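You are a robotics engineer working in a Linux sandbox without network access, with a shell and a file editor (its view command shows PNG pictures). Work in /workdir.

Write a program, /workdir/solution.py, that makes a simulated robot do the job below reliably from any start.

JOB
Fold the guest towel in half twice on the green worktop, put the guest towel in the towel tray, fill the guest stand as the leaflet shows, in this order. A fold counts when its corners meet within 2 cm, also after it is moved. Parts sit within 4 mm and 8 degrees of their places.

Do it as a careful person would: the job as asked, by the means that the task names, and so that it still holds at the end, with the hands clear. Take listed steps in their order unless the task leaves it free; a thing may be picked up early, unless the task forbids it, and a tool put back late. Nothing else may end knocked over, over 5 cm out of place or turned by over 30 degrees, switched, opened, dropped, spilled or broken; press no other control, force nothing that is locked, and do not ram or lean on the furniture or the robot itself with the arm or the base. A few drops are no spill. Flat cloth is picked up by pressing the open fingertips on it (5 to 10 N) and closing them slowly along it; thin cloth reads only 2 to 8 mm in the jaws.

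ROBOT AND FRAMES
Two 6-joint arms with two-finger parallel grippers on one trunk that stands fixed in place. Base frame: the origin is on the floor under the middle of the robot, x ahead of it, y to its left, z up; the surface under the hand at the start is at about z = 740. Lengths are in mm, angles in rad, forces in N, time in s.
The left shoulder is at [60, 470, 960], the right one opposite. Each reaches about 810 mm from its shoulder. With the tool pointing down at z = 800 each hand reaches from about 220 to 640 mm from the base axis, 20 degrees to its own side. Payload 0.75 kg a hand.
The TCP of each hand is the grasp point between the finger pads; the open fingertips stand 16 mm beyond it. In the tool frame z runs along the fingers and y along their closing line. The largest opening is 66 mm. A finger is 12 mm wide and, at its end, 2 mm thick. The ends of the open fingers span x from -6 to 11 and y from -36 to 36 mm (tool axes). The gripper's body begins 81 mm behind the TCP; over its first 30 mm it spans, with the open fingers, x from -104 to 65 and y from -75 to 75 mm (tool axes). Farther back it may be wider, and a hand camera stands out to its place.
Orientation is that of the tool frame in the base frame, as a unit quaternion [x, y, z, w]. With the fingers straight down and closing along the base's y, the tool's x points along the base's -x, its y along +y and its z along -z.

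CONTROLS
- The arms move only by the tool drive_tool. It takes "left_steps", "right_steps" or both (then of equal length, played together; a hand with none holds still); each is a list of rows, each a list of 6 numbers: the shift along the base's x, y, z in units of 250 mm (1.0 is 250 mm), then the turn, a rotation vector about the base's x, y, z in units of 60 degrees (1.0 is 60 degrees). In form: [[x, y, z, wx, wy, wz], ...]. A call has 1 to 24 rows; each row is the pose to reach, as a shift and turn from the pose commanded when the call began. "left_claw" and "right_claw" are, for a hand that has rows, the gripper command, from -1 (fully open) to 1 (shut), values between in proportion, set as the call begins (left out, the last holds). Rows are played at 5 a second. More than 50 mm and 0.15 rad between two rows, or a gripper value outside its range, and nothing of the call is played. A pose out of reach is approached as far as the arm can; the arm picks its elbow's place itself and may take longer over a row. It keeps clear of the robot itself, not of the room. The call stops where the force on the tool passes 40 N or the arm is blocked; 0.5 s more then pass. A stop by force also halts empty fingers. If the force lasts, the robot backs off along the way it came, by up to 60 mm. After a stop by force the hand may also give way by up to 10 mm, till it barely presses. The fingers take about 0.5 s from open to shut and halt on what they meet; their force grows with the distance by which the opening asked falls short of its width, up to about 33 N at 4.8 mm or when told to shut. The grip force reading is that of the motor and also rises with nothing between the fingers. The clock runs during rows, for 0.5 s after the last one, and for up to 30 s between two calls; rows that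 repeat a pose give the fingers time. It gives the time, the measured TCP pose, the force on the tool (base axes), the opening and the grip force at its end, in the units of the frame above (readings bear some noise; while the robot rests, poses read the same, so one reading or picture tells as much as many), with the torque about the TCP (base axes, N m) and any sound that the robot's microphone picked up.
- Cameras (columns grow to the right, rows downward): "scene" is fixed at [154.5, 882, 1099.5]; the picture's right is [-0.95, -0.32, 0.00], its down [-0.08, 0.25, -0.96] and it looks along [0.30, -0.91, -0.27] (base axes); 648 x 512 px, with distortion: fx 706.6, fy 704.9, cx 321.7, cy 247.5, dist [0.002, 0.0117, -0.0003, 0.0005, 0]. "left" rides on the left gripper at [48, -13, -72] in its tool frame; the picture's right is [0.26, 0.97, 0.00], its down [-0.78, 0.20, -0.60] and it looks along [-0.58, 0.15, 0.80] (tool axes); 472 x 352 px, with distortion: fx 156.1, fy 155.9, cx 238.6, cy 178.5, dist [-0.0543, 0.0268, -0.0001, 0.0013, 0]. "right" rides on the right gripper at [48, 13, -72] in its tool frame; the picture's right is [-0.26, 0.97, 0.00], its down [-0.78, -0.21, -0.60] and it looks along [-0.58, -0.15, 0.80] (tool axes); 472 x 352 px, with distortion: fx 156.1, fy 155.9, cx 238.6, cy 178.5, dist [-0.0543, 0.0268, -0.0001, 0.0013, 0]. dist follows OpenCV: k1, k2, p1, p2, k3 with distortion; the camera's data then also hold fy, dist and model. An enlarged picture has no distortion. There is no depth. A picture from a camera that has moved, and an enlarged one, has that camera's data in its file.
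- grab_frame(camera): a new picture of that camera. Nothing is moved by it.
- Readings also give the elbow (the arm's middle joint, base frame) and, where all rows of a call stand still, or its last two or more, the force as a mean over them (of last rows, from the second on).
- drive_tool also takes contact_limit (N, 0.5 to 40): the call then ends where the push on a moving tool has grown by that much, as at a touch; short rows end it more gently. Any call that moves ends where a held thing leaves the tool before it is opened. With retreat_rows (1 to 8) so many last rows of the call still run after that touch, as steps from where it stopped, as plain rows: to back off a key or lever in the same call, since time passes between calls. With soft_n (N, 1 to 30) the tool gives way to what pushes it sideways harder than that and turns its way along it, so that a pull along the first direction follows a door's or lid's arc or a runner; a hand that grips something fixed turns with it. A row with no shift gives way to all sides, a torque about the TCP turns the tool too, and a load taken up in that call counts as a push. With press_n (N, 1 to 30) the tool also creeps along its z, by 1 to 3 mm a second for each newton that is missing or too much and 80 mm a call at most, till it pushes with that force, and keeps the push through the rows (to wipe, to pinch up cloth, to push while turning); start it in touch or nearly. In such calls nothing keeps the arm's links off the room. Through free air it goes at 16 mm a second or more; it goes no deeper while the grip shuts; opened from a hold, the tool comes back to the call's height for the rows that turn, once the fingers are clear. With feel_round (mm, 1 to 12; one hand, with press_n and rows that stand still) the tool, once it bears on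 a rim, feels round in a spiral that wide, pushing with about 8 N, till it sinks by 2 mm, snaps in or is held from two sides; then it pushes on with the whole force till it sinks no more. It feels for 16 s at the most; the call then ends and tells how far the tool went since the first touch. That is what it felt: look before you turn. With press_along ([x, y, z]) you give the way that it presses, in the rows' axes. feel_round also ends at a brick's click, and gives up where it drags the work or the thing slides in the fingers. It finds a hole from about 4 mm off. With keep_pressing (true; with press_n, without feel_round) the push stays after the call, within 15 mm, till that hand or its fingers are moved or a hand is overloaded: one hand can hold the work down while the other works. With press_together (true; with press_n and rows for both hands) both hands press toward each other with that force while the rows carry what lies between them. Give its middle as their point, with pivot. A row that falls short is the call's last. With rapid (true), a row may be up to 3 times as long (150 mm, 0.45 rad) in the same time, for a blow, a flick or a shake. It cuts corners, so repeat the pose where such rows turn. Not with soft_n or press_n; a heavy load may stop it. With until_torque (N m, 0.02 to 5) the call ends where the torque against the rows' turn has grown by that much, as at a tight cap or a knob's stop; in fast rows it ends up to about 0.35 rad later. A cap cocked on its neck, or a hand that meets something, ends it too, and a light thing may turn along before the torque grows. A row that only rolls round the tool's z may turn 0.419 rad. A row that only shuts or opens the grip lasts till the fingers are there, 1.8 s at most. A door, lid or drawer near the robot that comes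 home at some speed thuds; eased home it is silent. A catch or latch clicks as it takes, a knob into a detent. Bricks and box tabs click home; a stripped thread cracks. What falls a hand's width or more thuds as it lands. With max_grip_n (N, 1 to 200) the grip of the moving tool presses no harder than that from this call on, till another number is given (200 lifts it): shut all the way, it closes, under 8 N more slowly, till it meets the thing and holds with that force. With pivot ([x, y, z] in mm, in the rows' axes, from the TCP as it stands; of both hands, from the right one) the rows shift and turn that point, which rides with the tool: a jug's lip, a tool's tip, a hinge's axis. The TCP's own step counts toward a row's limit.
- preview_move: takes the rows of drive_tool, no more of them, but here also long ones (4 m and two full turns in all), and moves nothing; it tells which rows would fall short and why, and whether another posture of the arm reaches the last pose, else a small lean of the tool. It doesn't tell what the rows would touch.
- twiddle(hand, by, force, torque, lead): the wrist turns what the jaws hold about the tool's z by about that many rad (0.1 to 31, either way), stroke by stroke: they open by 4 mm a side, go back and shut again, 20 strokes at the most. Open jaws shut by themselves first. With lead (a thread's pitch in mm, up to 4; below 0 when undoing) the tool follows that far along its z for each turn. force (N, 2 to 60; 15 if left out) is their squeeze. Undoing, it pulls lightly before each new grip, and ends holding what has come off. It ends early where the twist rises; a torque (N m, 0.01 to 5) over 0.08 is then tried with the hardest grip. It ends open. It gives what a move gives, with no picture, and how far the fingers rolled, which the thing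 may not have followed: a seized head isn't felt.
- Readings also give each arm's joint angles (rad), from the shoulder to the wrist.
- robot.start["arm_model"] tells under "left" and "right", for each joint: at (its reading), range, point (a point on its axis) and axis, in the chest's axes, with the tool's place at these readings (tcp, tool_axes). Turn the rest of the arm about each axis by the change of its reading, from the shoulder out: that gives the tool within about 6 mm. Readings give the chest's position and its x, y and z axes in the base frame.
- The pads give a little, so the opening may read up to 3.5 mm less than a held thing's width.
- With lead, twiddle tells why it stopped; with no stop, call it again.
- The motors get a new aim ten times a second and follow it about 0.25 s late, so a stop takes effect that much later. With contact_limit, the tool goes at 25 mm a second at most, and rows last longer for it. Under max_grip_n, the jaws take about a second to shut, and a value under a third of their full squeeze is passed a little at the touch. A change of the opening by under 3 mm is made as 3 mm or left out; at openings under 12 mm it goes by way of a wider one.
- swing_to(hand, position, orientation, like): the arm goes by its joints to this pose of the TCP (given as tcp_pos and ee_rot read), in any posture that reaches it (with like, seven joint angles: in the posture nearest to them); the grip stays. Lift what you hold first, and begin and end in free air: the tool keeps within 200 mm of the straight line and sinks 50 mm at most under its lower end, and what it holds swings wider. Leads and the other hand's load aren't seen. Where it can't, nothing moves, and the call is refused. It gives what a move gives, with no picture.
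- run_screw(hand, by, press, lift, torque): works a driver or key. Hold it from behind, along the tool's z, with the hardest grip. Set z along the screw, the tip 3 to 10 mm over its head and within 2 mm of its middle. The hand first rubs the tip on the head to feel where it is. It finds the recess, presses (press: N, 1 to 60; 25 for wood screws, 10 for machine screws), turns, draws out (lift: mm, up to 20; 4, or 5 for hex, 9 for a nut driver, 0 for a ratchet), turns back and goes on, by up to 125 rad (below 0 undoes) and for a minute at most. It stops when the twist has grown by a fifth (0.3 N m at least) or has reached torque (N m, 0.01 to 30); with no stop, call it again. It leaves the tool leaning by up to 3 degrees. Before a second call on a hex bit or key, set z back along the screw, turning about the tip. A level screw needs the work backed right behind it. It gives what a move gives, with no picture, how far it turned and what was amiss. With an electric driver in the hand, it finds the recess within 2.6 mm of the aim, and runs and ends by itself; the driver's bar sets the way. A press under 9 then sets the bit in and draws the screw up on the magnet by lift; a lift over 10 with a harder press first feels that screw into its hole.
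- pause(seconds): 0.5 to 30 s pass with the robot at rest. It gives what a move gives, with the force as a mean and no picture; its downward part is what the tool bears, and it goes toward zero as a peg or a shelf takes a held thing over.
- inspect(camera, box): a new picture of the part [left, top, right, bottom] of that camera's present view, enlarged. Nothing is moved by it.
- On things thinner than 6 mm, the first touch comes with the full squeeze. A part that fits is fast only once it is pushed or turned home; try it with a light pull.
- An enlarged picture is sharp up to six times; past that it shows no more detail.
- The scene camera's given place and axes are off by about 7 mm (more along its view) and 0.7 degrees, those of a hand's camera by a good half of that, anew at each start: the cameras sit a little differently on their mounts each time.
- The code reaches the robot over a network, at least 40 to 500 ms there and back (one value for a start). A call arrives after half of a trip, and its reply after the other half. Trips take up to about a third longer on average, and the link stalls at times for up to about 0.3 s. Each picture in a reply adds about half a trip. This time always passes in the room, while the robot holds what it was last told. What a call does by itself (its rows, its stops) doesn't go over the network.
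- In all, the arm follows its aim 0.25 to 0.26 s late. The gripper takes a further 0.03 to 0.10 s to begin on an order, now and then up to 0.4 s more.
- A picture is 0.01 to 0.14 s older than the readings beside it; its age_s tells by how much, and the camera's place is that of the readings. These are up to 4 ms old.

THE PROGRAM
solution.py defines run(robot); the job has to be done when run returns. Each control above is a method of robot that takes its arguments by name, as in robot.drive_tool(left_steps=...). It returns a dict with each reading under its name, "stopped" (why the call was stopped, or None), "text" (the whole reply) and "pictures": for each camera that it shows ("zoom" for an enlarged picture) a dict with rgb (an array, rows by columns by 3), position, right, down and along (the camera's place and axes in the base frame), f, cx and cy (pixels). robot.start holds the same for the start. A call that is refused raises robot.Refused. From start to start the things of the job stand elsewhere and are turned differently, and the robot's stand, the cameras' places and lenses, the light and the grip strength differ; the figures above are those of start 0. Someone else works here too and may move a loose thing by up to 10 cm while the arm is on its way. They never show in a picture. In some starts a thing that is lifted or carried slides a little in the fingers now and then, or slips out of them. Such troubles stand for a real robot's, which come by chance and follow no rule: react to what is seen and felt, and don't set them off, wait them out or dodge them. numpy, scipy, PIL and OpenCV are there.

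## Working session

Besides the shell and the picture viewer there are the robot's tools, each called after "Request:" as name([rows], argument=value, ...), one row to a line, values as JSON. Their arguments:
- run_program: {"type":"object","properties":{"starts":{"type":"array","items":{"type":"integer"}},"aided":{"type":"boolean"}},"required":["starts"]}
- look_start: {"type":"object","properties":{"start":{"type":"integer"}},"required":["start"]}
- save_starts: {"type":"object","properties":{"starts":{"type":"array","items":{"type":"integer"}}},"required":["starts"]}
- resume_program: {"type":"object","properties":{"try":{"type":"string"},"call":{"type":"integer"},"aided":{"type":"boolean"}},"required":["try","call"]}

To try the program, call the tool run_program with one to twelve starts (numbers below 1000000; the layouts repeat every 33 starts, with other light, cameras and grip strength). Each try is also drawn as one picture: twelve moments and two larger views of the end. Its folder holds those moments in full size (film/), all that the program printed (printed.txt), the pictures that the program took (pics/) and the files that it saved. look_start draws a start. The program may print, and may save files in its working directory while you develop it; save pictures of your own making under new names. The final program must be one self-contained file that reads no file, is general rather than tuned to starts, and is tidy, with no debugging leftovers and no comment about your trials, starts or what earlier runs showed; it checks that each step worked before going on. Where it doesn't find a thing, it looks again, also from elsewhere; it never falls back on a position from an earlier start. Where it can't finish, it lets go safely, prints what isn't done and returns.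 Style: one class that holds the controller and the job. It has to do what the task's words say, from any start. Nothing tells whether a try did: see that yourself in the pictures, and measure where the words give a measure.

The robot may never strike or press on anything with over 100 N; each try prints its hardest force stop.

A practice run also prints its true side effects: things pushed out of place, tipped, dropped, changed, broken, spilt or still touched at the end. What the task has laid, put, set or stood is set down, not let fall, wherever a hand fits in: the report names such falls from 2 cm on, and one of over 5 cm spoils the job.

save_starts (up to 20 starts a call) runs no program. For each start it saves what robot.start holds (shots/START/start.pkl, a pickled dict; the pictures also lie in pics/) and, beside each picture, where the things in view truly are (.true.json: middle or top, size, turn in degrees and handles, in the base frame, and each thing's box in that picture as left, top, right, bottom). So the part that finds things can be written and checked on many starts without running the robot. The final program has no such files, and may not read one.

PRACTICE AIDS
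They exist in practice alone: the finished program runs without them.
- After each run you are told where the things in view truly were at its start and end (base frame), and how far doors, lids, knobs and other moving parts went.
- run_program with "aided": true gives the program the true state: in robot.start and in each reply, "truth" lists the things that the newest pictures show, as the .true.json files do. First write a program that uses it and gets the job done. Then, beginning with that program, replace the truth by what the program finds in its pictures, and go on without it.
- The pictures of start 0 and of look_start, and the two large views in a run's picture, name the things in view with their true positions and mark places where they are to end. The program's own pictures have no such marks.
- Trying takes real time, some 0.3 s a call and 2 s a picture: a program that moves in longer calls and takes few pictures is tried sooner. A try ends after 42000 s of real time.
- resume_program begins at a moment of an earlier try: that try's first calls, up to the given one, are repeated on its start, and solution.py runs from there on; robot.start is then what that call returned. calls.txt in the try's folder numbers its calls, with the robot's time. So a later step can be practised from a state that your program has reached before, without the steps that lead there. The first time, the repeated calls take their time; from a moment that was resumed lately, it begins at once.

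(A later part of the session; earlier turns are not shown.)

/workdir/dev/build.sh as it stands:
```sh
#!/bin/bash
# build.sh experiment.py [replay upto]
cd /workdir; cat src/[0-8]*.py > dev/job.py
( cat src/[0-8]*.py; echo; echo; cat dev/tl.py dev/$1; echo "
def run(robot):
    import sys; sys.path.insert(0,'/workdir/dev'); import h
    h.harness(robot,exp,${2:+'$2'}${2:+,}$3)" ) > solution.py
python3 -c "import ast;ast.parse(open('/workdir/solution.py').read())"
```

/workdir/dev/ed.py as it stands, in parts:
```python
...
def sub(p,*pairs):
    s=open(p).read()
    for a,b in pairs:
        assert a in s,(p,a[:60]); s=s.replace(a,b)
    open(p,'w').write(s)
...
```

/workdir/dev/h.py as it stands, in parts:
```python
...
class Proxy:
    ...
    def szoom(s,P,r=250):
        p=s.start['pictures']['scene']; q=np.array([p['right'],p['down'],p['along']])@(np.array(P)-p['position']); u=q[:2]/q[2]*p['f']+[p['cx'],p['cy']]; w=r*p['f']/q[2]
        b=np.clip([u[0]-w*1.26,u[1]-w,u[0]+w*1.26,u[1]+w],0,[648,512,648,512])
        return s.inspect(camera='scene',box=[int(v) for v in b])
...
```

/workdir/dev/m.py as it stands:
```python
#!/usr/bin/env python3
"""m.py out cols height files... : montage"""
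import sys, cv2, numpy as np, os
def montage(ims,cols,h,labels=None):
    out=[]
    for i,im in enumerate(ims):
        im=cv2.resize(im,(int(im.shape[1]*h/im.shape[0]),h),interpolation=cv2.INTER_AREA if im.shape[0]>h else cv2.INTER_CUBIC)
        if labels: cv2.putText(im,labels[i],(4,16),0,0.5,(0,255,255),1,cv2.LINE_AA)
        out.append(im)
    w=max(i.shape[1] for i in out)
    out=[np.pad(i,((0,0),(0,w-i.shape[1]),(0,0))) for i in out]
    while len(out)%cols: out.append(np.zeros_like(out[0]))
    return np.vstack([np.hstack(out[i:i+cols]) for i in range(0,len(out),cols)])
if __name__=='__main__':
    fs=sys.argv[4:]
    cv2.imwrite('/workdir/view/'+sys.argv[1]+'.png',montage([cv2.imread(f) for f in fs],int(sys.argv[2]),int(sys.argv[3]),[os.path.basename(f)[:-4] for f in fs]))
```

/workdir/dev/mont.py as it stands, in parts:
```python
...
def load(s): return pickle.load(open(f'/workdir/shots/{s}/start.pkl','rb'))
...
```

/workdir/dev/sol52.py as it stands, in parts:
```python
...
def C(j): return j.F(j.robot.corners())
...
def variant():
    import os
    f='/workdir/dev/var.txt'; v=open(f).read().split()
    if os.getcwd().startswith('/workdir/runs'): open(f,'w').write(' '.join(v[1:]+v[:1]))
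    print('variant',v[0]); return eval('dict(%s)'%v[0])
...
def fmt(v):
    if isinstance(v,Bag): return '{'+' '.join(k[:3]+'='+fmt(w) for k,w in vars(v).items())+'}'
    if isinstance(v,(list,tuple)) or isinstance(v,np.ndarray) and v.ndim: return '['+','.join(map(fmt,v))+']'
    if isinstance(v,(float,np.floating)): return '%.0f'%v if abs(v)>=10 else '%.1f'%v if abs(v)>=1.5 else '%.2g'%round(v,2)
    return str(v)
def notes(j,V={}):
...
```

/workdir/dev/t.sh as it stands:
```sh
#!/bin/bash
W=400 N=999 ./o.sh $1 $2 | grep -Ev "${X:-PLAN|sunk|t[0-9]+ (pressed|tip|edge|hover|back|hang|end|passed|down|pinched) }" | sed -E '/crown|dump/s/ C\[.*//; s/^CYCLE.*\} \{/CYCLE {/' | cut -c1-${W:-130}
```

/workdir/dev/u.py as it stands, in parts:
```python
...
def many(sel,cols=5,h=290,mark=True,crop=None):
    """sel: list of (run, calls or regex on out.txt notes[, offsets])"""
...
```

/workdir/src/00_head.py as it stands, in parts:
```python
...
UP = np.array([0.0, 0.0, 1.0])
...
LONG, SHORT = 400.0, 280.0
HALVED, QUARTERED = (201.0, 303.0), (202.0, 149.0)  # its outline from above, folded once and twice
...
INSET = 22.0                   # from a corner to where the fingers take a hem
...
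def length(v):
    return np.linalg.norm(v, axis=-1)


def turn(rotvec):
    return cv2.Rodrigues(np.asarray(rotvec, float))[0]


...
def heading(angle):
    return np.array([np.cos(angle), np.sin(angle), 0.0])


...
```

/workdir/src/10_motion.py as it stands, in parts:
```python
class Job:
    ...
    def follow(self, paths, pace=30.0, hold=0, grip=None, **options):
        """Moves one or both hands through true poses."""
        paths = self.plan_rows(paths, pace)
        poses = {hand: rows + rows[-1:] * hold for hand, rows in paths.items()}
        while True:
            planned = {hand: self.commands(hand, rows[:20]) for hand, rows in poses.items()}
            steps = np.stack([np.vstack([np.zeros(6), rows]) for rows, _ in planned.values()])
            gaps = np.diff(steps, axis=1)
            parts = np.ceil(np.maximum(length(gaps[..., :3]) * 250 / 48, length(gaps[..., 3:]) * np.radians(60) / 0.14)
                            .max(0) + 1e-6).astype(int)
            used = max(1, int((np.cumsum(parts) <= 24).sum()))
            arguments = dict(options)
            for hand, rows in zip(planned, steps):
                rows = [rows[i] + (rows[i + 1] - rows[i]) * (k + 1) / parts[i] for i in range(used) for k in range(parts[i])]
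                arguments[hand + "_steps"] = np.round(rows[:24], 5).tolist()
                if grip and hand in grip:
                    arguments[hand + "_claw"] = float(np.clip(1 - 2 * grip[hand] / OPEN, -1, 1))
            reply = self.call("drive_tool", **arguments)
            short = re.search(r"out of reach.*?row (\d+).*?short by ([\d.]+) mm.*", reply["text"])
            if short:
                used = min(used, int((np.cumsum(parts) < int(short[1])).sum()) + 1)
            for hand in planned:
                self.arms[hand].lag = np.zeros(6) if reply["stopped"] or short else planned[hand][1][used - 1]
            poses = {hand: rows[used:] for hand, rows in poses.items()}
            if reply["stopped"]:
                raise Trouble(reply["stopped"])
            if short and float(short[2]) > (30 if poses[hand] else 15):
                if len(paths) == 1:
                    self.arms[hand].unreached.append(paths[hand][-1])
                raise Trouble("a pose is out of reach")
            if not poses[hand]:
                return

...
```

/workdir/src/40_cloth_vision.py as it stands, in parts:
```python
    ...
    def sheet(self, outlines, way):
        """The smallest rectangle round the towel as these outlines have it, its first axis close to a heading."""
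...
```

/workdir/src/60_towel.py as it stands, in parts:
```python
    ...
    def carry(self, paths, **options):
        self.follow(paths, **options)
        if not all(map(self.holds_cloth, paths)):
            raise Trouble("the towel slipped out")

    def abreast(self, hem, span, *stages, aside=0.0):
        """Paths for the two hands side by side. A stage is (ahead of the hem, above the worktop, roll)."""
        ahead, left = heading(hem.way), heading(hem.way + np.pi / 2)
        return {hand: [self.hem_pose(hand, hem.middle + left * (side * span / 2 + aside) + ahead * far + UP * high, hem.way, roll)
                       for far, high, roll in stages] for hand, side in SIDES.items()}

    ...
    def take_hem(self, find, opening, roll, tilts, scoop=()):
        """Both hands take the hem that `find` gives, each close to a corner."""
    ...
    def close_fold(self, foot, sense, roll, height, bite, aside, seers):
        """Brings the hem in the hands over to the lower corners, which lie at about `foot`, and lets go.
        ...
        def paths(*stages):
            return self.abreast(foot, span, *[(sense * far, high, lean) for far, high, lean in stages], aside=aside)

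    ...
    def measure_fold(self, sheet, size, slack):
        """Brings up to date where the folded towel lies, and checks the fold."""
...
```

```bash
cd /workdir; cat src/40_cloth_vision.py; cat dev/tl.py dev/j1.py dev/w4.py dev/snap.py
```

```text
    # ------------------------------------------------------------------ seeing the towel

    def towel_outline(self, view, z=CLOTH):
        """The towel's outline at height z, anticlockwise in 2 mm steps, and where it is seen against something else."""
        mask = np.isin(view.labels, [LABEL[name] for name in ("orange", "red", "wood")])
        surely = ndimage.binary_opening(view.labels == LABEL["orange"], np.ones((9, 9)))
        for thing in self.things.values():
            if thing.known and set(thing.colours) & {"red", "wood", "yellow"}:
                pos, rot = self.place_of(thing)
                if (pos - view.pos) @ view.rot[2] > 60:
                    shape = grow(paint(mask.shape, [project(view, pos + piece @ rot.T) for piece in thing.pieces]), 2)
                    mask &= ~shape | surely & (thing.name == "stand")
        cells = np.indices(MAP_SHAPE).transpose(1, 2, 0)
        seen = (np.dstack([from_cells(cells), np.full(MAP_SHAPE, z)]) - view.pos) @ view.rot.T
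        pixels = np.clip(seen[..., :2] / np.maximum(seen[..., 2:], 1e-3) * view.focal + view.centre, -9, 9000)
        labels = sample(view.labels, pixels, outside=LABEL["hidden"])
        cover = sample(cv2.GaussianBlur(mask.astype(np.float32), (0, 0), 0.7), pixels, True)
        patches, count = ndimage.label(cv2.morphologyEx((cover > 0.5).astype(np.uint8), cv2.MORPH_OPEN, np.ones((2, 2))))
        near = length(from_cells(cells) - view.pos[:2]) < 2.2 * (view.pos[2] - z)
        worth = ndimage.sum(near & (labels == LABEL["orange"]), patches, np.arange(count + 1)) * (np.arange(count + 1) > 0)
        if worth.max() * CELL ** 2 < 2500:
            return None
        patch = grow(patches == worth.argmax(), 2)
        fine = cv2.resize(cover * patch, None, fx=2, fy=2) > 0.5
        contours = cv2.findContours(fine.astype(np.uint8), cv2.RETR_EXTERNAL, cv2.CHAIN_APPROX_NONE)[0]
        points = from_cells(max(contours, key=len)[:, 0, ::-1] / 2 - 0.25)
        points = ndimage.gaussian_filter1d(points, 1.0, axis=0, mode="wrap")
        points = np.vstack([points, points[0]])
        way = np.r_[0, np.cumsum(length(np.diff(points, axis=0)))]
        points = np.stack([np.interp(np.arange(0, way[-1], 2.0), way, column) for column in points.T], 1)
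        hidden = grow(labels == LABEL["hidden"], 3.5)
        clear = sample(hidden.astype(np.uint8), to_cells(points)[None, :, ::-1], outside=1)[0] == 0
        return Bag(points=points, clear=clear, mask=(cover > 0.5) & patch, hidden=hidden,
                   shade=sample(view.tone[..., 2].astype(np.float32), pixels, True))

    @staticmethod
    def flat_corners(outline):
        """The outline's right-angled corners, best first. A low `flaw` means straight edges and even shade."""
        if outline is None:
            return []
        points, count = outline.points, len(outline.points)
        ahead, behind = (unit(np.roll(points, -k, 0) - points) for k in (14, -14))
        sharpness = (ahead * behind).sum(1) - 9 * (ahead[:, 0] * behind[:, 1] < ahead[:, 1] * behind[:, 0])
        corners = []
        for i in np.nonzero((sharpness == ndimage.maximum_filter1d(sharpness, 21, mode="wrap")) & (sharpness > -0.5))[0]:
            lines, bends = [], []
            for side in (1, -1):
                index = (i + side * np.arange(3, 23)) % count
                index = index[:np.argmin(np.r_[outline.clear[index], False])]
                if len(index) < 12:
                    break
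                near = points[index]
                way = np.linalg.svd(near - near.mean(0))[2][0]
                way = way * np.sign(way @ (near[-1] - near[0]))
                lines.append((near.mean(0), way)), bends.append(np.std(near @ [-way[1], way[0]]))
            if len(lines) < 2:
                continue
            (a, u), (b, v) = lines
            skew = abs(np.arcsin(np.clip(u @ v, -1, 1)))
            if skew > 0.6:
                continue
            tip = a + u * np.linalg.solve(np.c_[u, -v], b - a)[0]
            grid = np.stack(np.meshgrid(np.arange(5, 56, 2.0), np.arange(5, 56, 2.0)), -1).reshape(-1, 2)
            grid = grid[length(grid) < 62]
            cells = to_cells(tip + grid @ np.array([u, v]))[None, :, ::-1]
            free = sample(outline.hidden.astype(np.uint8), cells)[0] == 0
            shade = sample(cv2.GaussianBlur(outline.shade, (0, 0), 1.0), cells, True)[0][free]
            uneven = np.std(shade) if free.mean() > 0.5 else 0.1
            flaw = skew / 0.12 + max(bends) / 0.8 + uneven / 0.025 + length(tip - points[i]) / 4
            corners.append(Bag(tip=at(tip, TABLE), inward=unit(at(u + v, 0)), flaw=flaw))
        return sorted(corners, key=lambda corner: corner.flaw)

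    @staticmethod
    def corner_near(outline, guess, edges, within):
        """The corner close to a guess whose edges run off in these two directions, or None."""
        if outline is None:
            return None
        local = (outline.points[outline.clear] - guess[:2]) @ edges[:, :2].T
        near = local[length(local) < within + 15]
        if not len(near):
            return None
        tip = near[near.sum(1).argmin()].copy()
        for k in (0, 1, 0, 1):
            across, along = (local - tip).T[[k, 1 - k]]
            band = (along > 12) & (along < 36) & (np.abs(across) < 0.8 * along)
            if band.sum() < 4:
                return None
            tip[k] += np.median(across[band])
        return at(guess + tip @ edges, TABLE) if length(tip) < within else None

    def see_towel(self, hand, z=CLOTH):
        """Takes a picture, brings the map up to date with it and returns the towel's outline."""
        outline = self.towel_outline(self.look(hand, THINGS), z)
        if outline is not None:
            self.ground.towel = largest(outline.mask | self.ground.towel & outline.hidden)
        return outline

    def see_hem(self, hem, within, sense=1, hands=HANDS):
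        """Brings a hem's place up to date. Returns whether each of these hands saw its own corner of it.

        With sense 1 the cloth lies beyond the hem, with -1 before it.
        """
        ahead, left = heading(hem.way), heading(hem.way + np.pi / 2)
        guesses = [hem.middle + left * SIDES[hand] * hem.width / 2 for hand in hands]
        corners = [self.corner_near(self.see_towel(hand), guess, np.array([ahead * sense, -left * SIDES[hand]]), within)
                   for hand, guess in zip(hands, guesses)]
        self.note("back" if self.holds_cloth("left") else "hover", corners, pic=self.holds_cloth("left"))  # DEBUG
        shifts = [corner - guess for corner, guess in zip(corners, guesses) if corner is not None]
        if len(shifts) == 2:
            if abs(length(corners[0] - corners[1]) - hem.width) > 16:
                return False
            vars(hem).update(vars(self.hem_between(*corners)))
        elif shifts:
            hem.middle = hem.middle + shifts[0]
        return len(shifts) == len(hands)

    @staticmethod
    def hem_between(left, right):
        return Bag(middle=(left + right) / 2, way=bearing(left - right) - np.pi / 2, width=length(left - right))

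    def sheet(self, outlines, way):
        """The smallest rectangle round the towel as these outlines have it, its first axis close to a heading."""
        outlines = [outline for outline in outlines if outline is not None]
        if not outlines:
            raise Trouble("the towel isn't to be seen")
        mask = np.any([one.mask for one in outlines], 0) & np.all([one.mask | one.hidden for one in outlines], 0)
        points = MAP_POINTS[largest(ndimage.binary_opening(mask, np.ones((3, 3))))]
        if len(points) < 100:
            raise Trouble("the pictures of the towel disagree")
        middle, _, angle = cv2.minAreaRect(points.astype(np.float32))
        way += wrap(np.radians(angle) - way, np.pi / 2)
        size = np.ptp(points @ turn(UP * way)[:2, :2], axis=0)
        return Bag(middle=at(middle, TABLE), way=way, size=size, fill=len(points) * CELL ** 2 / size.prod())

    def lowest_ray(self, hand, top, drop, within):
        """The camera's place, and its ray to the lowest point of the cloth that hangs under `top`."""
        view = self.picture(hand)
        warm = (view.tone[..., 0] > 0.5) & (view.tone[..., 1] < 0.1) & (view.tone[..., 2] > -2.6)
        patches, _ = ndimage.label(ndimage.binary_opening(warm, np.ones((3, 3))))
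        plumb = top + box_points(np.linspace(-0.4, 0.4, 11) * within, (-20, 0, 20), -np.linspace(0, drop, 30))
        hits = sample(patches.astype(np.float32), project(view, plumb)[None])[0].astype(int)
        pixels = np.argwhere(patches == np.bincount(hits[hits > 0], minlength=1).argmax())[:, ::-1]
        rays = np.c_[(pixels - view.centre) / view.focal, np.ones(len(pixels))] @ view.rot
        points = rays * length((top - view.pos)[:2]) / length(rays[:, :2])[:, None]
        points = points[length((view.pos + points - top)[:, :2]) < within]
        if not hits.any() or len(points) < 30:
            raise Trouble("the hanging towel isn't to be seen")
        return view.pos, unit(points[np.argsort(points[:, 2])[:12]].mean(0))
def truth(x,name):
    import h as H
    return x.truths.get(H.NAME.get(name,name),{})
def C(j): return j.F(j.robot.corners())
def intool(j,h,r=90):
    return {k:((c-j.pose(h)[0])@j.pose(h)[1]).round(0).tolist() for k,c in enumerate(C(j)) if length(c-j.pose(h)[0])<r}
def snap(j,tag,P=(380,-150,850),r=260,cams=()):
    x=j.robot; x.szoom(np.array(P),r)
    for c in cams: x.grab_frame(camera=c)
    print(x.tag(),tag,C(j).round(0).astype(int).tolist(),'L',j.pose('left')[0].round(0),j.width('left'),'R',j.pose('right')[0].round(0),j.width('right'))
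def begin(x):
    import h as H
    j=Job(x); x.job=j; j.calibrate_fingers(); j.survey(); j.F=H.frame(j); return j
def variant():
    import os
    f='/workdir/dev/var.txt'; v=open(f).read().split()
    if os.getcwd().startswith('/workdir/runs'): open(f,'w').write(' '.join(v[1:]+v[:1]))
    print('variant',v[0]); return eval('dict(%s)'%v[0])
def watch(j):
    x=j.robot; rl=j.release; fh=j.fit_held
    def release(h,p):
        n=j.held[h].thing.name
        try: rl(h,p)
        finally: T=truth(x,n); print('   true',len(x.log),T.get('foot_top_z',[0])[0],T.get('tilt',0))
    def fit(v,h):
        fh(v,h); print('   held',(h.debug[0]*[1,1,1,57,1]).round(1),h.debug[1],'%.2f %.2f'%h.debug[2:4],j.width(v.camera))
    j.release=release; j.fit_held=fit
def fmt(v):
    if isinstance(v,Bag): return '{'+' '.join(k[:3]+'='+fmt(w) for k,w in vars(v).items())+'}'
    if isinstance(v,(list,tuple)) or isinstance(v,np.ndarray) and v.ndim: return '['+','.join(map(fmt,v))+']'
    if isinstance(v,(float,np.floating)): return '%.0f'%v if abs(v)>=10 else '%.1f'%v if abs(v)>=1.5 else '%.2g'%round(v,2)
    return str(v)
def notes(j,V={}):
    x=j.robot; j.V=V
    def note(tag,*a,pic=True):
        if pic:
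            x.szoom(j.bench.middle+UP*max(30,(max(j.pose(h)[0][2] for h in HANDS)-740)*0.6),270)
            if tag in('pinched','missed','took','end'): [x.grab_frame(camera=h) for h in HANDS if j.width(h)<30]
        B=lambda p:((np.array(p)-j.bench.middle)@turn(UP*j.bench.way)).round().astype(int)
        if tag in('hover','back'): a=[[None if c is None else B(c)[:2] for c in a[0]]]
        if tag=='tip': c=C(j); a=[a[0]-c[c[:,2].argmin()],max(j.pose(h)[0][2] for h in HANDS)-a[0][2]]
        s=' '.join(map(fmt,a))
        if 'truth' in x.start and tag not in('pressed','tip'):
            s+=' '+(' '.join(h[0]+fmt(j.width(h))+str(intool(j,h,75)).replace('.0','').replace(' ','') for h in HANDS if j.width(h)<30) if tag in('pinched','missed','took') else 'C'+fmt(B(C(j))))
        print(len(x.log),'t%d'%j.state['clock'],tag,s)
    j.note=note
def exp(x):
    import h as H
    j=Job(x); x.job=j; notes(j); ready=j.get_ready; fill=j.fill_stand
    def get_ready(): ready(); j.F=H.frame(j) if 'truth' in x.start else None
    j.get_ready=get_ready; j.run()
def exp(x):
    j=begin(x); notes(j); j.persist(j.do_towel,4); j.rest(*HANDS)
"""snap.py sol run call...: the Job's state just after these calls"""
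import sys,importlib.util,io,contextlib,pickle,h,os
def take(sol,run,calls):
    sp=importlib.util.spec_from_file_location('sol',sol); S=importlib.util.module_from_spec(sp); sp.loader.exec_module(S)
    x=h.Proxy(None,run,max(calls)+9); call=S.Job.call; todo=sorted(calls)
    def f(j,c,**k):
        while todo and len(x.log)>=todo[0]:
            pickle.dump(({a:b for a,b in vars(j).items() if a!='robot' and not callable(b)},x.truths),open(f'/workdir/dev/snaps/{run}_{todo.pop(0)}.pkl','wb'))
        if not todo: raise h.EndOfLog
        return call(j,c,**k)
    S.Job.call=f
    with contextlib.redirect_stdout(io.StringIO()):
        try: S.exp(x)
        except h.EndOfLog: pass
    assert not todo,todo
def load(Job,x,run,call):
    j=Job(x); d,x.truths=pickle.load(open(f'/workdir/dev/snaps/{run}_{call}.pkl','rb'))
    for key in('arms','things'):
        for n,o in d[key].items():
            for a,b in vars(getattr(j,key)[n]).items(): vars(o).setdefault(a,b)
    vars(j).update(d); x.job=j; x.log=list(x.old[:call]); x.state=j.state
    if x.truths: j.F=h.frame(j)
    return j
def offline(run,call,sol='/workdir/solution.py'):
    sp=importlib.util.spec_from_file_location('sol',sol); S=importlib.util.module_from_spec(sp); sp.loader.exec_module(S)
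    return load(S.Job,h.Proxy(None,run),run,call),S
if __name__=='__main__': take(sys.argv[1],sys.argv[2],list(map(int,sys.argv[3:])))
```

```bash
cd /workdir; cat dev/h.py; ls runs/052_start40 runs/052_start40/film | head -40; cat dev/tt.sh dev/fs.py dev/ed.py
```

```text
"""dev harness: logging proxy, replay and truth helpers"""
import pickle, time, glob, os, numpy as np, cv2, traceback
np.set_printoptions(suppress=True,precision=1,linewidth=220)
def strip(r):
    r=dict(r); r['pictures']={c:dict({k:v for k,v in p.items() if k!='rgb'},png=cv2.imencode('.png',p['rgb'])[1]) for c,p in r.get('pictures',{}).items()}
    return r
def unstrip(r):
    r=dict(r); r['pictures']={c:(dict(p,rgb=cv2.imdecode(p['png'],1)) if 'png' in p else p) for c,p in r.get('pictures',{}).items()}
    return r
class EndOfLog(BaseException): pass
def rundir(n):
    a,_,b=str(n).partition('_')
    return glob.glob(f'/workdir/runs/{int(a):03d}_start{b or chr(42)}')[0]
class Proxy:
    def __init__(s,robot,replay=None,upto=None):
        s.live=robot; s.log=[]; s.old=[]; s.t0=time.time(); s.state=None
        s.Refused=robot.Refused if robot is not None else RuntimeError
        if replay:
            st,log=pickle.load(open(rundir(replay)+'/log.pkl','rb')); s.start=unstrip(st); s.old=log[:upto]
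        else: s.start=robot.start
        s.last=s.state=s.start; s.truths={}; s.note(s.start)
    def note(s,r):
        for t in r.get('truth',[]): s.truths.setdefault(t['name'],{}).update(t)
    def __getattr__(s,name):
        def f(**k):
            n=len(s.log)
            if n<len(s.old):
                if s.old[n][0]!=name: print('REPLAY DIVERGED at',n+1,s.old[n][0],name); raise EndOfLog
                r=unstrip(s.old[n][2]); k=s.old[n][1]
            elif s.live is None: raise EndOfLog
            else: r=getattr(s.live,name)(**k)
            if 'clock' in r: s.state=r
            s.last=r; s.note(r)
            s.log.append((name,k,strip(r),None,{a:b for a,b in s.state.items() if a not in('pictures','truth','text')}))
            if 'out of reach' in r.get('text','') and s.__dict__.setdefault('shorts',0)<6: s.shorts+=1; print('  SHORT',n+1,[t[:1]+t[t.index('(row'):].replace('(1 is at the shoulder)','')[:80] for t in r['text'].split('\n') if 'out of reach' in t and '(row' in t])
            if r.get('stopped'): print('  STOP',n+1,r['stopped'][11:75])
            return r
        return f
    def save(s): pickle.dump((strip(s.start),s.log),open('log.pkl','wb'))
    def tag(s): return '[%d t%.0f r%.0f]'%(len(s.log),s.state['clock'],time.time()-s.t0)
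    def corners(s): return np.array(s.truths['guest towel']['own_corners'])
    def tw(s,tag=''):
        t=s.truths['guest towel']; print(s.tag(),tag,'towel',np.array(t['own_corners']).astype(int).tolist(),t['lies_open'],{k:v for k,v in t.items() if k not in('own_corners','lies_open','name','corners','centre','top_z','box')} or '')
        return s.corners()
    def szoom(s,P,r=250):
        p=s.start['pictures']['scene']; q=np.array([p['right'],p['down'],p['along']])@(np.array(P)-p['position']); u=q[:2]/q[2]*p['f']+[p['cx'],p['cy']]; w=r*p['f']/q[2]
        b=np.clip([u[0]-w*1.26,u[1]-w,u[0]+w*1.26,u[1]+w],0,[648,512,648,512])
        return s.inspect(camera='scene',box=[int(v) for v in b])
def harness(robot,fn,replay=None,upto=None):
    import sys,io
    x=Proxy(robot,replay,upto); out=sys.stdout; sys.stdout=open('out.txt','w',buffering=1)
    try: fn(x)
    except Exception: traceback.print_exc(file=sys.stdout)
    finally:
        print(x.tag(),'end'); sys.stdout=out; x.save()

NAME={'stand':'guest stand','tray':'towel tray','soap':'wrapped guest soap','tumbler':'guest tumbler'}
def frame(j):
    """function mapping true positions into the program's frame"""
    A=[];B=[]
    for n,t in j.things.items():
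        tt=j.robot.truths.get(NAME.get(n,n))
        if t.known and tt: A.append(j.estimate[t.slots[:2]]); B.append(tt.get('centre',tt.get('top'))[:2])
    A=np.array(A);B=np.array(B); k=np.linalg.norm(A-B-np.median(A-B,0),axis=1)<10; A=A[k];B=B[k]
    a=A-A.mean(0); b=B-B.mean(0); th=np.arctan2((b[:,0]*a[:,1]-b[:,1]*a[:,0]).sum(),(a*b).sum())
    R=cv2.Rodrigues(np.array([0,0,th]))[0]
    return lambda P:(np.array(P,float)-np.r_[B.mean(0),0])@R.T+np.r_[A.mean(0),0]
runs/052_start40:
calls.txt
film
film.png
log.pkl
out.txt
pics
printed.txt
solution.py

runs/052_start40/film:
00_0s.png
01_45s.png
02_84s.png
03_138s.png
04_221s.png
05_302s.png
06_455s.png
07_596s.png
08_735s.png
09_906s.png
10_1062s.png
11_1298s.png
#!/bin/bash
# one line per cycle
W=400 ./t.sh $1 $2 | python3 -c "
import sys,re
for l in sys.stdin:
    l=l.rstrip()
    if 'out.txt' in l: print('\n'+l.split('/')[0],end='')
    elif l.startswith('CYCLE'): print('\n  ',end='')
    elif m:=re.search(r'took (\d+) l([\d.]+).* r([\d.]+)',l): print('%s%s'%(m[1],'x' if min(float(m[2]),float(m[3]))<0.6 else ''),end=' ')
    elif m:=re.search(r'(\d+) t\d+ crown (.*)',l): print('cr@'+m[1],[a for a,b in eval(m[2]) if a>180 and b<5],end=' ')
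    elif m:=re.search(r'(\d+) t\d+ (dump|missed)',l): print(m[2]+'@'+m[1],end=' ')
    elif m:=re.search(r'(\d+) t\d+ (sheet|stowed).*siz=(\S+) fil=([\d.]+).* C(\[.*)',l):
        import numpy as np; C=np.array(eval(m[5]))[:,:2]; d=np.linalg.norm(C[:,None]-C,axis=2)
        print(m[2][:2]+'@'+m[1],m[3],'e%d'%(d.max() if d.max()<150 else max(d[0,3],d[1,2])),end=' ')
    elif 'STOP' in l: print('STOP@'+l.split()[1]+('slip'+l[l.index('(')+1] if 'left the tool' in l else l[10:70]),end=' ')
    elif l.startswith('TROUBLE'): print('' if 'stopped in' in l else '!'+l[8:70].replace('Mishap: ',''),end=' ')
    elif 'SHORT' in l: print('S@'+l.split()[1],end=' ')
    elif not re.search(r' (lift|over|end|close|put)\b',l): print('\n',l[:150],end='')
print()"
import sys,re,glob,numpy as np
A=[];B=[];bw=0.6
for r in sys.argv[1:]:
  for f in sorted(glob.glob('/workdir/runs/%03d_*/out.txt'%int(r))):
    out=''
    for l in open(f):
        if l.startswith('CYCLE'): V=re.sub(r"[ ']",'',l[7:l.index('}')])
        m=re.search(r'(\d+) t\d+ (sheet|stowed).*way=(\S+) siz=(\S+) fil=([\d.]+).* C(\[.*)',l)
        if not m: 
            if 'CYCLE' in l: bw=float(re.search(r'way=(\S+)',l)[1])
            continue
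        C=np.array(eval(m[6]),float); w=float(m[3])-bw
        if m[2]=='stowed': w-=np.pi/2
        C=C@np.array([[np.cos(w),-np.sin(w),0],[np.sin(w),np.cos(w),0],[0,0,1]])
        if np.ptp(C[:,1])>150:
            o=[]
            for P in (C[np.argsort(-C[:,1])[:2]],C[np.argsort(C[:,1])[:2]]):
                P=P[np.argsort(P[:,2])]; o.append(P[1]-P[0])
            out+='\n%s:%s %s L%s R%s'%(f.split('/')[-2][1:].replace('start',''),m[1],m[4],*[str(x.round().astype(int).tolist()).replace(' ','') for x in o]); A.append(o)
        else:
            C=C[np.argsort(C[:,2])]; C-=C[0]; out+=' | %s:%s %s %s'%(m[2][:2],m[1],m[4],str(C[1:,:2].round().astype(int).tolist()).replace(' ','')+' z%d'%C[3,2]); B.append(C[1:]) if m[2]=='sheet' else 0
    if out: print(out.strip())
np.set_printoptions(precision=1,suppress=True)
print('fold1',np.mean(A,0).round(1).tolist(),np.std(A,0).round(1).tolist()); print('fold2',np.mean(B,0).round(1).tolist(),np.std(B,0).round(1).tolist())
import os
os.chdir('/workdir/src')
def sub(p,*pairs):
    s=open(p).read()
    for a,b in pairs:
        assert a in s,(p,a[:60]); s=s.replace(a,b)
    open(p,'w').write(s)
def cut(p,a,b,new):
    s=open(p).read(); i=s.index(a); k=s.index(b,i) if b else len(s); open(p,'w').write(s[:i]+new+s[k:])
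```

```bash
cd /workdir/dev; python3 - <<'E'
from ed import *
sub('10_motion.py',
("""        poses = {hand: rows + rows[-1:] * hold for hand, rows in paths.items()}
        while True:
""","""        poses, shorts = {hand: rows + rows[-1:] * hold for hand, rows in paths.items()}, 0
        while True:
"""),
("""            if short:
                used = min(used, int((np.cumsum(parts) < int(short[1])).sum()) + 1)
""","""            if short:
                used, shorts = min(used, int((np.cumsum(parts) < int(short[1])).sum()) + 1), shorts + 1
"""),
("""            if short and float(short[2]) > (30 if poses[hand] else 15):""","""            if short and (float(short[2]) > (30 if poses[hand] else 15) or shorts > 10):"""))
E
cat sx.py | head -70; cat var.txt; cat so.sh sv.sh; grep -v '^ ' ../runs/052_start40/printed.txt | tail -5 | cut -c1-600
```

```text
def offs(j,pack,tag):
    j.robot.szoom(pack.middle+10*UP,150)
    c=C(j); o=j.order=getattr(j,'order',None) or list(np.argsort(c[:,2])); d=(c[o]-c[o[0]])@turn(UP*pack.way)*[-pack.sense,1,1]
    e=length(d[:,None,:2]-d[:,:2]).max(); k=(c[o].mean(0)-corner_of(pack))@turn(UP*pack.way)
    print(len(j.robot.log),'t%d'%j.state['clock'],'OFF',tag,'e%d'%e,fmt(d[1:,:2].round().astype(int)),'z',fmt((c[o,2]-740).round().astype(int)),'mean',fmt(k[:2].round()),fmt(pack.size))
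def corner_of(pack): return pack.middle+turn(UP*pack.way)@at(pack.size*[.5*-pack.sense,-.5],0)
def shots(j,pack,angles=(0.7,0.35)):
    j.rest('left'); c=corner_of(pack)+12*UP; c+=8*unit(pack.middle-c); yaw=j.outward('right',c)
    for a in angles:
        rot=tool_axes(yaw,a-0.25); cam=c+170*(UP*np.cos(a)-heading(yaw)*np.sin(a))
        j.follow({'right':[j.within_reach('right',cam-rot@[48,13,-72],rot)]},hold=2,grip={'right':OPEN})
        v=j.picture('right'); u=np.clip(project(v,c),(56,42),(416,310)); j.picture('right',(u[0]-56,u[1]-42,u[0]+56,u[1]+42)); print(len(j.robot.log),'t0 shot',a,fmt(c),round(pack.way,3))
def relay(j,pack,off=25,opening=50,roll=0.25,endroll=0.25,endh=22,short=25,stages=(),force=200,press=7):
    edge=corner_of(pack)+pack.sense*off*heading(pack.way); way=bearing(pack.middle-edge); L=2*length(pack.middle-edge)
    j.rest('left'); j.follow(j.single_file(edge,way,(20,110,0)),hold=2)
    pos,rot=j.edge_pose('right',edge,way,opening,roll,0.0,1); P=dict(press_n=press,press_along=[0,0,-1])
    j.follow({'right':[(pos+45*UP,rot),(pos+28*UP,rot)]},grip={'right':opening},hold=1,max_grip_n=force); j.settle({'right':(pos+28*UP,rot)},1.5)
    j.follow({'right':[(pos+9*UP,rot)]},pace=6,hold=1); j.stay(['right'],7,**P)
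    def tip():
        p,r=j.pose('right'); t=[p+r@[0,s*j.width('right')/2,TIP] for s in(1,-1)]; t=np.array(sorted(t,key=lambda q:q@heading(way)))
        return fmt(((t-edge)@turn(UP*way))[:,::2].round().astype(int))
    T=[tip()]
    for w,adv in stages:
        j.call('drive_tool',right_steps=[[*(heading(way)*adv/250*min(k/2,1)),0,0,0] for k in range(1,6)],right_claw=1-2*w/OPEN,**P); T.append(tip())
    j.robot.grab_frame(camera='right'); print(len(j.robot.log),'t0 staged',*T)
    j.stay(['right'],3 if force>50 else 6,grip=0,**P); j.carry({'right':[(j.pose('right')[0]+35*UP,rot)]},pace=15,hold=1); j.note('pinched')
    j.carry(j.single_file(edge,way,(30,50,roll),(0.4*L,0.6*L,0),(0.6*L,L+25,0)),pace=20,hold=2)
    j.note('lift')
    way=way-pack.way+j.bench.way; end=j.bench.middle+heading(way)*(L/2+12)
    j.carry(j.single_file(end,way,(15,L+25,0)),pace=25,hold=4)
    j.carry(j.single_file(end,way,(15,L-22,0),(-50,L-52,0.25),(64-L,60,endroll),(short-L,endh,endroll)),pace=15,hold=2)
    j.note('end')
    j.stay(['right'],2,grip=50)
    j.follow(j.single_file(end,way,(short-8-L,47,endroll),(short-15-L,85,endroll)),pace=20)
    pack.middle=j.bench.middle; pack.way=j.bench.way
    j.measure_fold(pack,QUARTERED,(99,99)); print('   laid',fmt((pack.middle-j.bench.middle)@turn(UP*way)),round(pack.way-j.bench.way,2)); offs(j,pack,'relaid %s'%off)
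def foldc(self,sheet,opening=50,proll=0.3,scoop=((40,4),(28,2)),roll=-0.5,height=26,bite=32,aside=0,H=150,D=140):
    def left_edge():
        self.measure_fold(sheet, HALVED, (10, 22)); print('OFF folded once')
        way = sheet.way - np.pi / 2
        return Bag(middle=sheet.middle - heading(way) * sheet.size[1] / 2, way=way, width=sheet.size[0])
    def lead(*stages, aside=0.0, **options):
        self.carry(self.abreast(foot, span, *[(sense * far, high, lean) for far, high, lean in stages], aside=aside), **options)
    hem=self.take_hem(left_edge,opening,proll,0.4,scoop); span=hem.width-2*INSET; sense=-1
    self.carry(self.abreast(hem,span,(10,0.45*H,0),(105-D,H,0)),pace=15,hold=1); self.note('drawn')
    foot=Bag(middle=hem.middle+heading(hem.way)*(sheet.size[1]-D),way=hem.way,width=hem.width)
    lead((150,120,0.2*roll),(115,95,0.3*roll),pace=15); self.note('lay')
    lead((bite + 55, 65, 0.6 * roll), pace=15, hold=2)
    foot = self.see_hem(foot, 60, sense)
    lead((bite + 14, height + 18, roll), aside=aside, pace=15, hold=2)
    self.see_hem(foot, 25, sense)
    lead((bite, height, roll), aside=aside, pace=10, hold=1)
    self.note("end",[self.pose(h)[1][:,2]@heading(foot.way) for h in HANDS])
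    self.follow(self.abreast(foot, span, (sense * (bite - 9), height + 3, roll), aside=aside), grip=dict.fromkeys(HANDS,18),hold=1); self.note('open')
    self.follow(self.abreast(foot, span + 10, (sense * (bite - 22), height + 14, roll),
                             (sense * (bite - 28), height + 50, roll), aside=aside), pace=20, grip=dict.fromkeys(HANDS,44))
    pack=Bag(middle=foot.middle + heading(foot.way) * sense * 70, way=foot.way,sense=-1)
    self.measure_fold(pack,QUARTERED,(99,99)); offs(self,pack,'twice'); return pack
side='open' side='crease'#!/bin/bash
for f in ../runs/0$1_*/out.txt; do sed -n '/OFF folded/,$p' $f | grep -v '^    \|^  File\| sheet \| lift \| shot ' | cut -c1-150; done | head -${2:-50}; date
#!/bin/bash
python3 -c "
from u import *
import re
L=[int(k) for k in re.findall(r'(\d+) t\d+ (?:$3)',open(rundir('$1')+'/out.txt').read()) if $2<int(k)]
many([('$1',L)$4],5,280)"
```

```bash
cd /workdir/dev; cat > f2.py <<'E'
def offs(j,pack,tag):
    j.robot.szoom(pack.middle+10*UP,150)
    c=C(j); o=j.order=getattr(j,'order',None) or list(np.argsort(c[:,2])); d=(c[o]-c[o[0]])@turn(UP*(pack.way-np.pi/2))
    e=length(d[:,None,:2]-d[:,:2]).max()
    print(len(j.robot.log),'t%d'%j.state['clock'],'OFF',tag,'e%d'%e,fmt(d[1:,:2].round().astype(int)),'z',fmt((c[o,2]-740).round().astype(int)),fmt(pack.size))
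def fold2(self,sheet,opening=50,proll=0.3,tilts=(0.45,0.2),scoop=((40,4),(28,2)),roll=-0.5,height=26,bite=29,aside=0):
    def left_edge():
        self.measure_fold(sheet, HALVED, (10, 22)); print('OFF folded once')
        way = sheet.way - np.pi / 2
        return Bag(middle=sheet.middle - heading(way) * sheet.size[1] / 2, way=way, width=sheet.size[0])
    edge = self.take_hem(left_edge, opening, proll, tilts, scoop=scoop)
    span, ahead = edge.width - 2 * INSET, heading(edge.way)
    for drawn in range(120, 200, 10):
        farthest = edge.middle + turn(UP * edge.way) @ (SHORT - 22 - drawn, span / 2, 0)
        if length((farthest - self.arms["left"].shoulder)[:2]) < 670:
            break
    foot = Bag(middle=edge.middle + ahead * (SHORT + 10 - drawn), way=edge.way, width=edge.width)
    self.carry(self.abreast(edge, span, (10, 70, 0), (105 - drawn, 150, 0)), pace=15, hold=1)
    self.carry(self.abreast(foot, span, (-140, 120, -0.1), (-105, 95, -0.15)), pace=15)
    self.close_fold(foot, -1, roll=roll, height=height, bite=bite, aside=aside, seers=["right"])
    pack=Bag(middle=foot.middle - heading(foot.way) * SHORT / 4, way=foot.way + np.pi / 2)
    self.measure_fold(pack,QUARTERED,(99,99)); offs(self,pack,'twice'); return pack
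def exp(x):
    import snap as SN
    j=SN.load(Job,x,'37_2',298); notes(j)
    fold2(j,Bag(middle=j.bench.middle,way=j.bench.way),**variant())
E
echo "opening=44,scoop=((36,4),(26,5),(14,5)),aside=-4 scoop=((40,5),(28,6),(14,6)),aside=-4,bite=33" > var.txt; ./build.sh f2.py 37_2 298; ls ../runs | grep 037
```

```text
037_start0
037_start1
037_start10
037_start12
037_start18
037_start2
037_start3
037_start4
037_start5
037_start6
037_start7
037_start8
```

Request:
resume_program(try="037_start2", call=298, aided=true)

```text
start 2: the program ran to its end; ended at 468 s after 41 calls; force stops 0; side effects: none; picture: runs/053_start2/film.png
truly, at the start (base frame, mm): guest towel middle [461.0, -57.0, 763.0], its own corners [[373.0, -38.0, 743.0], [450.0, -124.0, 743.0], [573.0, -151.0, 743.0], [384.0, -25.0, 770.0]], 24% lying open; green worktop top [620.0, -25.0, 740.0], turned -95.0 degrees; cotton pot middle [507.0, 516.0, 761.0], turned -97.0 degrees; guest tumbler middle [439.0, 387.0, 776.0], turned 172.0 degrees; wrapped guest soap middle [489.0, 176.0, 754.0], turned -27.0 degrees; blue miniature middle [361.0, 386.0, 777.0], turned -118.0 degrees; yellow miniature middle [453.0, 458.0, 777.0], turned 13.0 degrees; red miniature middle [432.0, 164.0, 777.0], turned 4.0 degrees; purple miniature middle [371.0, 38.0, 777.0], turned -26.0 degrees; pot lid middle [351.0, 284.0, 747.0], turned 122.0 degrees; tumbler cover middle [325.0, 139.0, 747.0], turned -111.0 degrees; guest stand middle [586.0, 324.0, 751.0], turned -95.0 degrees
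truly, at the end (base frame, mm): guest towel middle [451.0, -8.0, 753.0], its own corners [[398.0, -109.0, 743.0], [402.0, -108.0, 763.0], [400.0, -113.0, 755.0], [405.0, -116.0, 748.0]], 27% lying open; green worktop top [620.0, -25.0, 740.0], turned -95.0 degrees; towel tray top [550.0, -430.0, 744.0], turned -68.0 degrees; cotton pot middle [507.0, 516.0, 761.0], turned -97.0 degrees; guest tumbler middle [439.0, 387.0, 776.0], turned 172.0 degrees; wrapped guest soap middle [642.0, 492.0, 754.0], turned 85.0 degrees; blue miniature middle [361.0, 386.0, 777.0], turned -118.0 degrees; yellow miniature middle [453.0, 458.0, 777.0], turned 13.0 degrees; red miniature middle [430.0, 300.0, 777.0], turned 31.0 degrees; purple miniature middle [397.0, 220.0, 777.0], turned -9.0 degrees; pot lid middle [351.0, 284.0, 747.0], turned 122.0 degrees; tumbler cover middle [318.0, 186.0, 747.0], turned -85.0 degrees; guest stand middle [586.0, 324.0, 751.0], turned -95.0 degrees; towel tray middle [550.0, -430.0, 752.0], turned -68.0 degrees
```

```bash
cd /workdir/dev; cut -c1-200 ../runs/053_*/out.txt
```

```text
variant opening=44,scoop=((36,4),(26,5),(14,5)),aside=-4
302 t418 sheet {mid=[483,-75,740] way=0.59 siz=[202,301] fil=0.93} C[[-93,-139,3],[-94,140,3],[-96,124,9],[-89,-151,9]]
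OFF folded once
306 t425 hover [[101,137],[-96,139]] C[[-93,-139,3],[-94,140,3],[-96,124,9],[-89,-151,9]]
312 t434 pressed [[-1.9,-0.3,1.6],[0.7,-1.4,-3.7]]
320 t447 pinched  l6.8{} r4.3{1:[14,2,-0],2:[18,-0,-1]}
325 t454 back [[-90,-1]] C[[-90,14,3],[-100,74,78],[-104,72,76],[-88,4,8]]
328 t456 back [[-91,0]] C[[-90,14,3],[-91,41,55],[-95,40,51],[-88,4,8]]
332 t458 end  C[[-91,13,3],[-92,26,38],[-96,25,34],[-90,4,8]]
338 t465 sheet {mid=[448,-5.8,740] way=0.52 siz=[211,141] fil=0.94} C[[-90,13,3],[-86,11,23],[-91,8,15],[-88,3,8]]
339 t465 OFF twice e9 [[10,3],[4,0],[1,4]] z [3,8,15,23] [211,141]
[339 t466 r201] end
```

Request:
resume_program(try="037_start2", call=298, aided=true)

```text
start 2: the program ran to its end; ended at 468 s after 41 calls; force stops 0; side effects: none; picture: runs/054_start2/film.png
truly, at the start (base frame, mm): guest towel middle [461.0, -57.0, 763.0], its own corners [[373.0, -38.0, 743.0], [450.0, -124.0, 743.0], [573.0, -151.0, 743.0], [384.0, -25.0, 770.0]], 24% lying open; green worktop top [620.0, -25.0, 740.0], turned -95.0 degrees; cotton pot middle [507.0, 516.0, 761.0], turned -97.0 degrees; guest tumbler middle [439.0, 387.0, 776.0], turned 172.0 degrees; wrapped guest soap middle [489.0, 176.0, 754.0], turned -27.0 degrees; blue miniature middle [361.0, 386.0, 777.0], turned -118.0 degrees; yellow miniature middle [453.0, 458.0, 777.0], turned 13.0 degrees; red miniature middle [432.0, 164.0, 777.0], turned 4.0 degrees; purple miniature middle [371.0, 38.0, 777.0], turned -26.0 degrees; pot lid middle [351.0, 284.0, 747.0], turned 122.0 degrees; tumbler cover middle [325.0, 139.0, 747.0], turned -111.0 degrees; guest stand middle [586.0, 324.0, 751.0], turned -95.0 degrees
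truly, at the end (base frame, mm): guest towel middle [443.0, -2.0, 753.0], its own corners [[392.0, -104.0, 743.0], [393.0, -103.0, 763.0], [389.0, -108.0, 755.0], [401.0, -112.0, 748.0]], 27% lying open; green worktop top [620.0, -25.0, 740.0], turned -95.0 degrees; towel tray top [550.0, -430.0, 744.0], turned -68.0 degrees; cotton pot middle [507.0, 516.0, 761.0], turned -97.0 degrees; guest tumbler middle [439.0, 387.0, 776.0], turned 172.0 degrees; wrapped guest soap middle [642.0, 492.0, 754.0], turned 85.0 degrees; blue miniature middle [361.0, 386.0, 777.0], turned -118.0 degrees; yellow miniature middle [453.0, 458.0, 777.0], turned 13.0 degrees; red miniature middle [430.0, 300.0, 777.0], turned 31.0 degrees; purple miniature middle [397.0, 220.0, 777.0], turned -9.0 degrees; pot lid middle [351.0, 284.0, 747.0], turned 122.0 degrees; tumbler cover middle [318.0, 186.0, 747.0], turned -85.0 degrees; guest stand middle [586.0, 324.0, 751.0], turned -95.0 degrees; towel tray middle [550.0, -430.0, 752.0], turned -68.0 degrees
```

```bash
cd /workdir/dev; cut -c1-200 ../runs/054_*/out.txt | tail -n +5; python3 -c "
from u import *
many([('53_2',[318,319,320,330,331,332,337,338,339]),('54_2',[337,338,339])],4,300)"
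```

```text
312 t434 pressed [[-0.3,0.3,2.0],[0.4,-0.7,-3.5]]
320 t447 pinched  l6.9{} r4.3{1:[13,3,-1],2:[17,-0,-3]}
325 t454 back [[-91,5]] C[[-91,21,3],[-100,88,80],[-104,87,77],[-87,9,8]]
328 t456 back [[-91,6]] C[[-91,21,3],[-92,48,57],[-96,48,54],[-87,9,8]]
332 t458 end  C[[-92,20,3],[-93,38,39],[-97,38,35],[-89,8,8]]
338 t465 sheet {mid=[440,-1.4,740] way=0.53 siz=[210,143] fil=0.94} C[[-92,20,3],[-91,20,23],[-97,18,15],[-89,8,8]]
339 t465 OFF twice e12 [[11,4],[2,-5],[0,1]] z [3,8,15,23] [210,143]
[339 t465 r322] end
```

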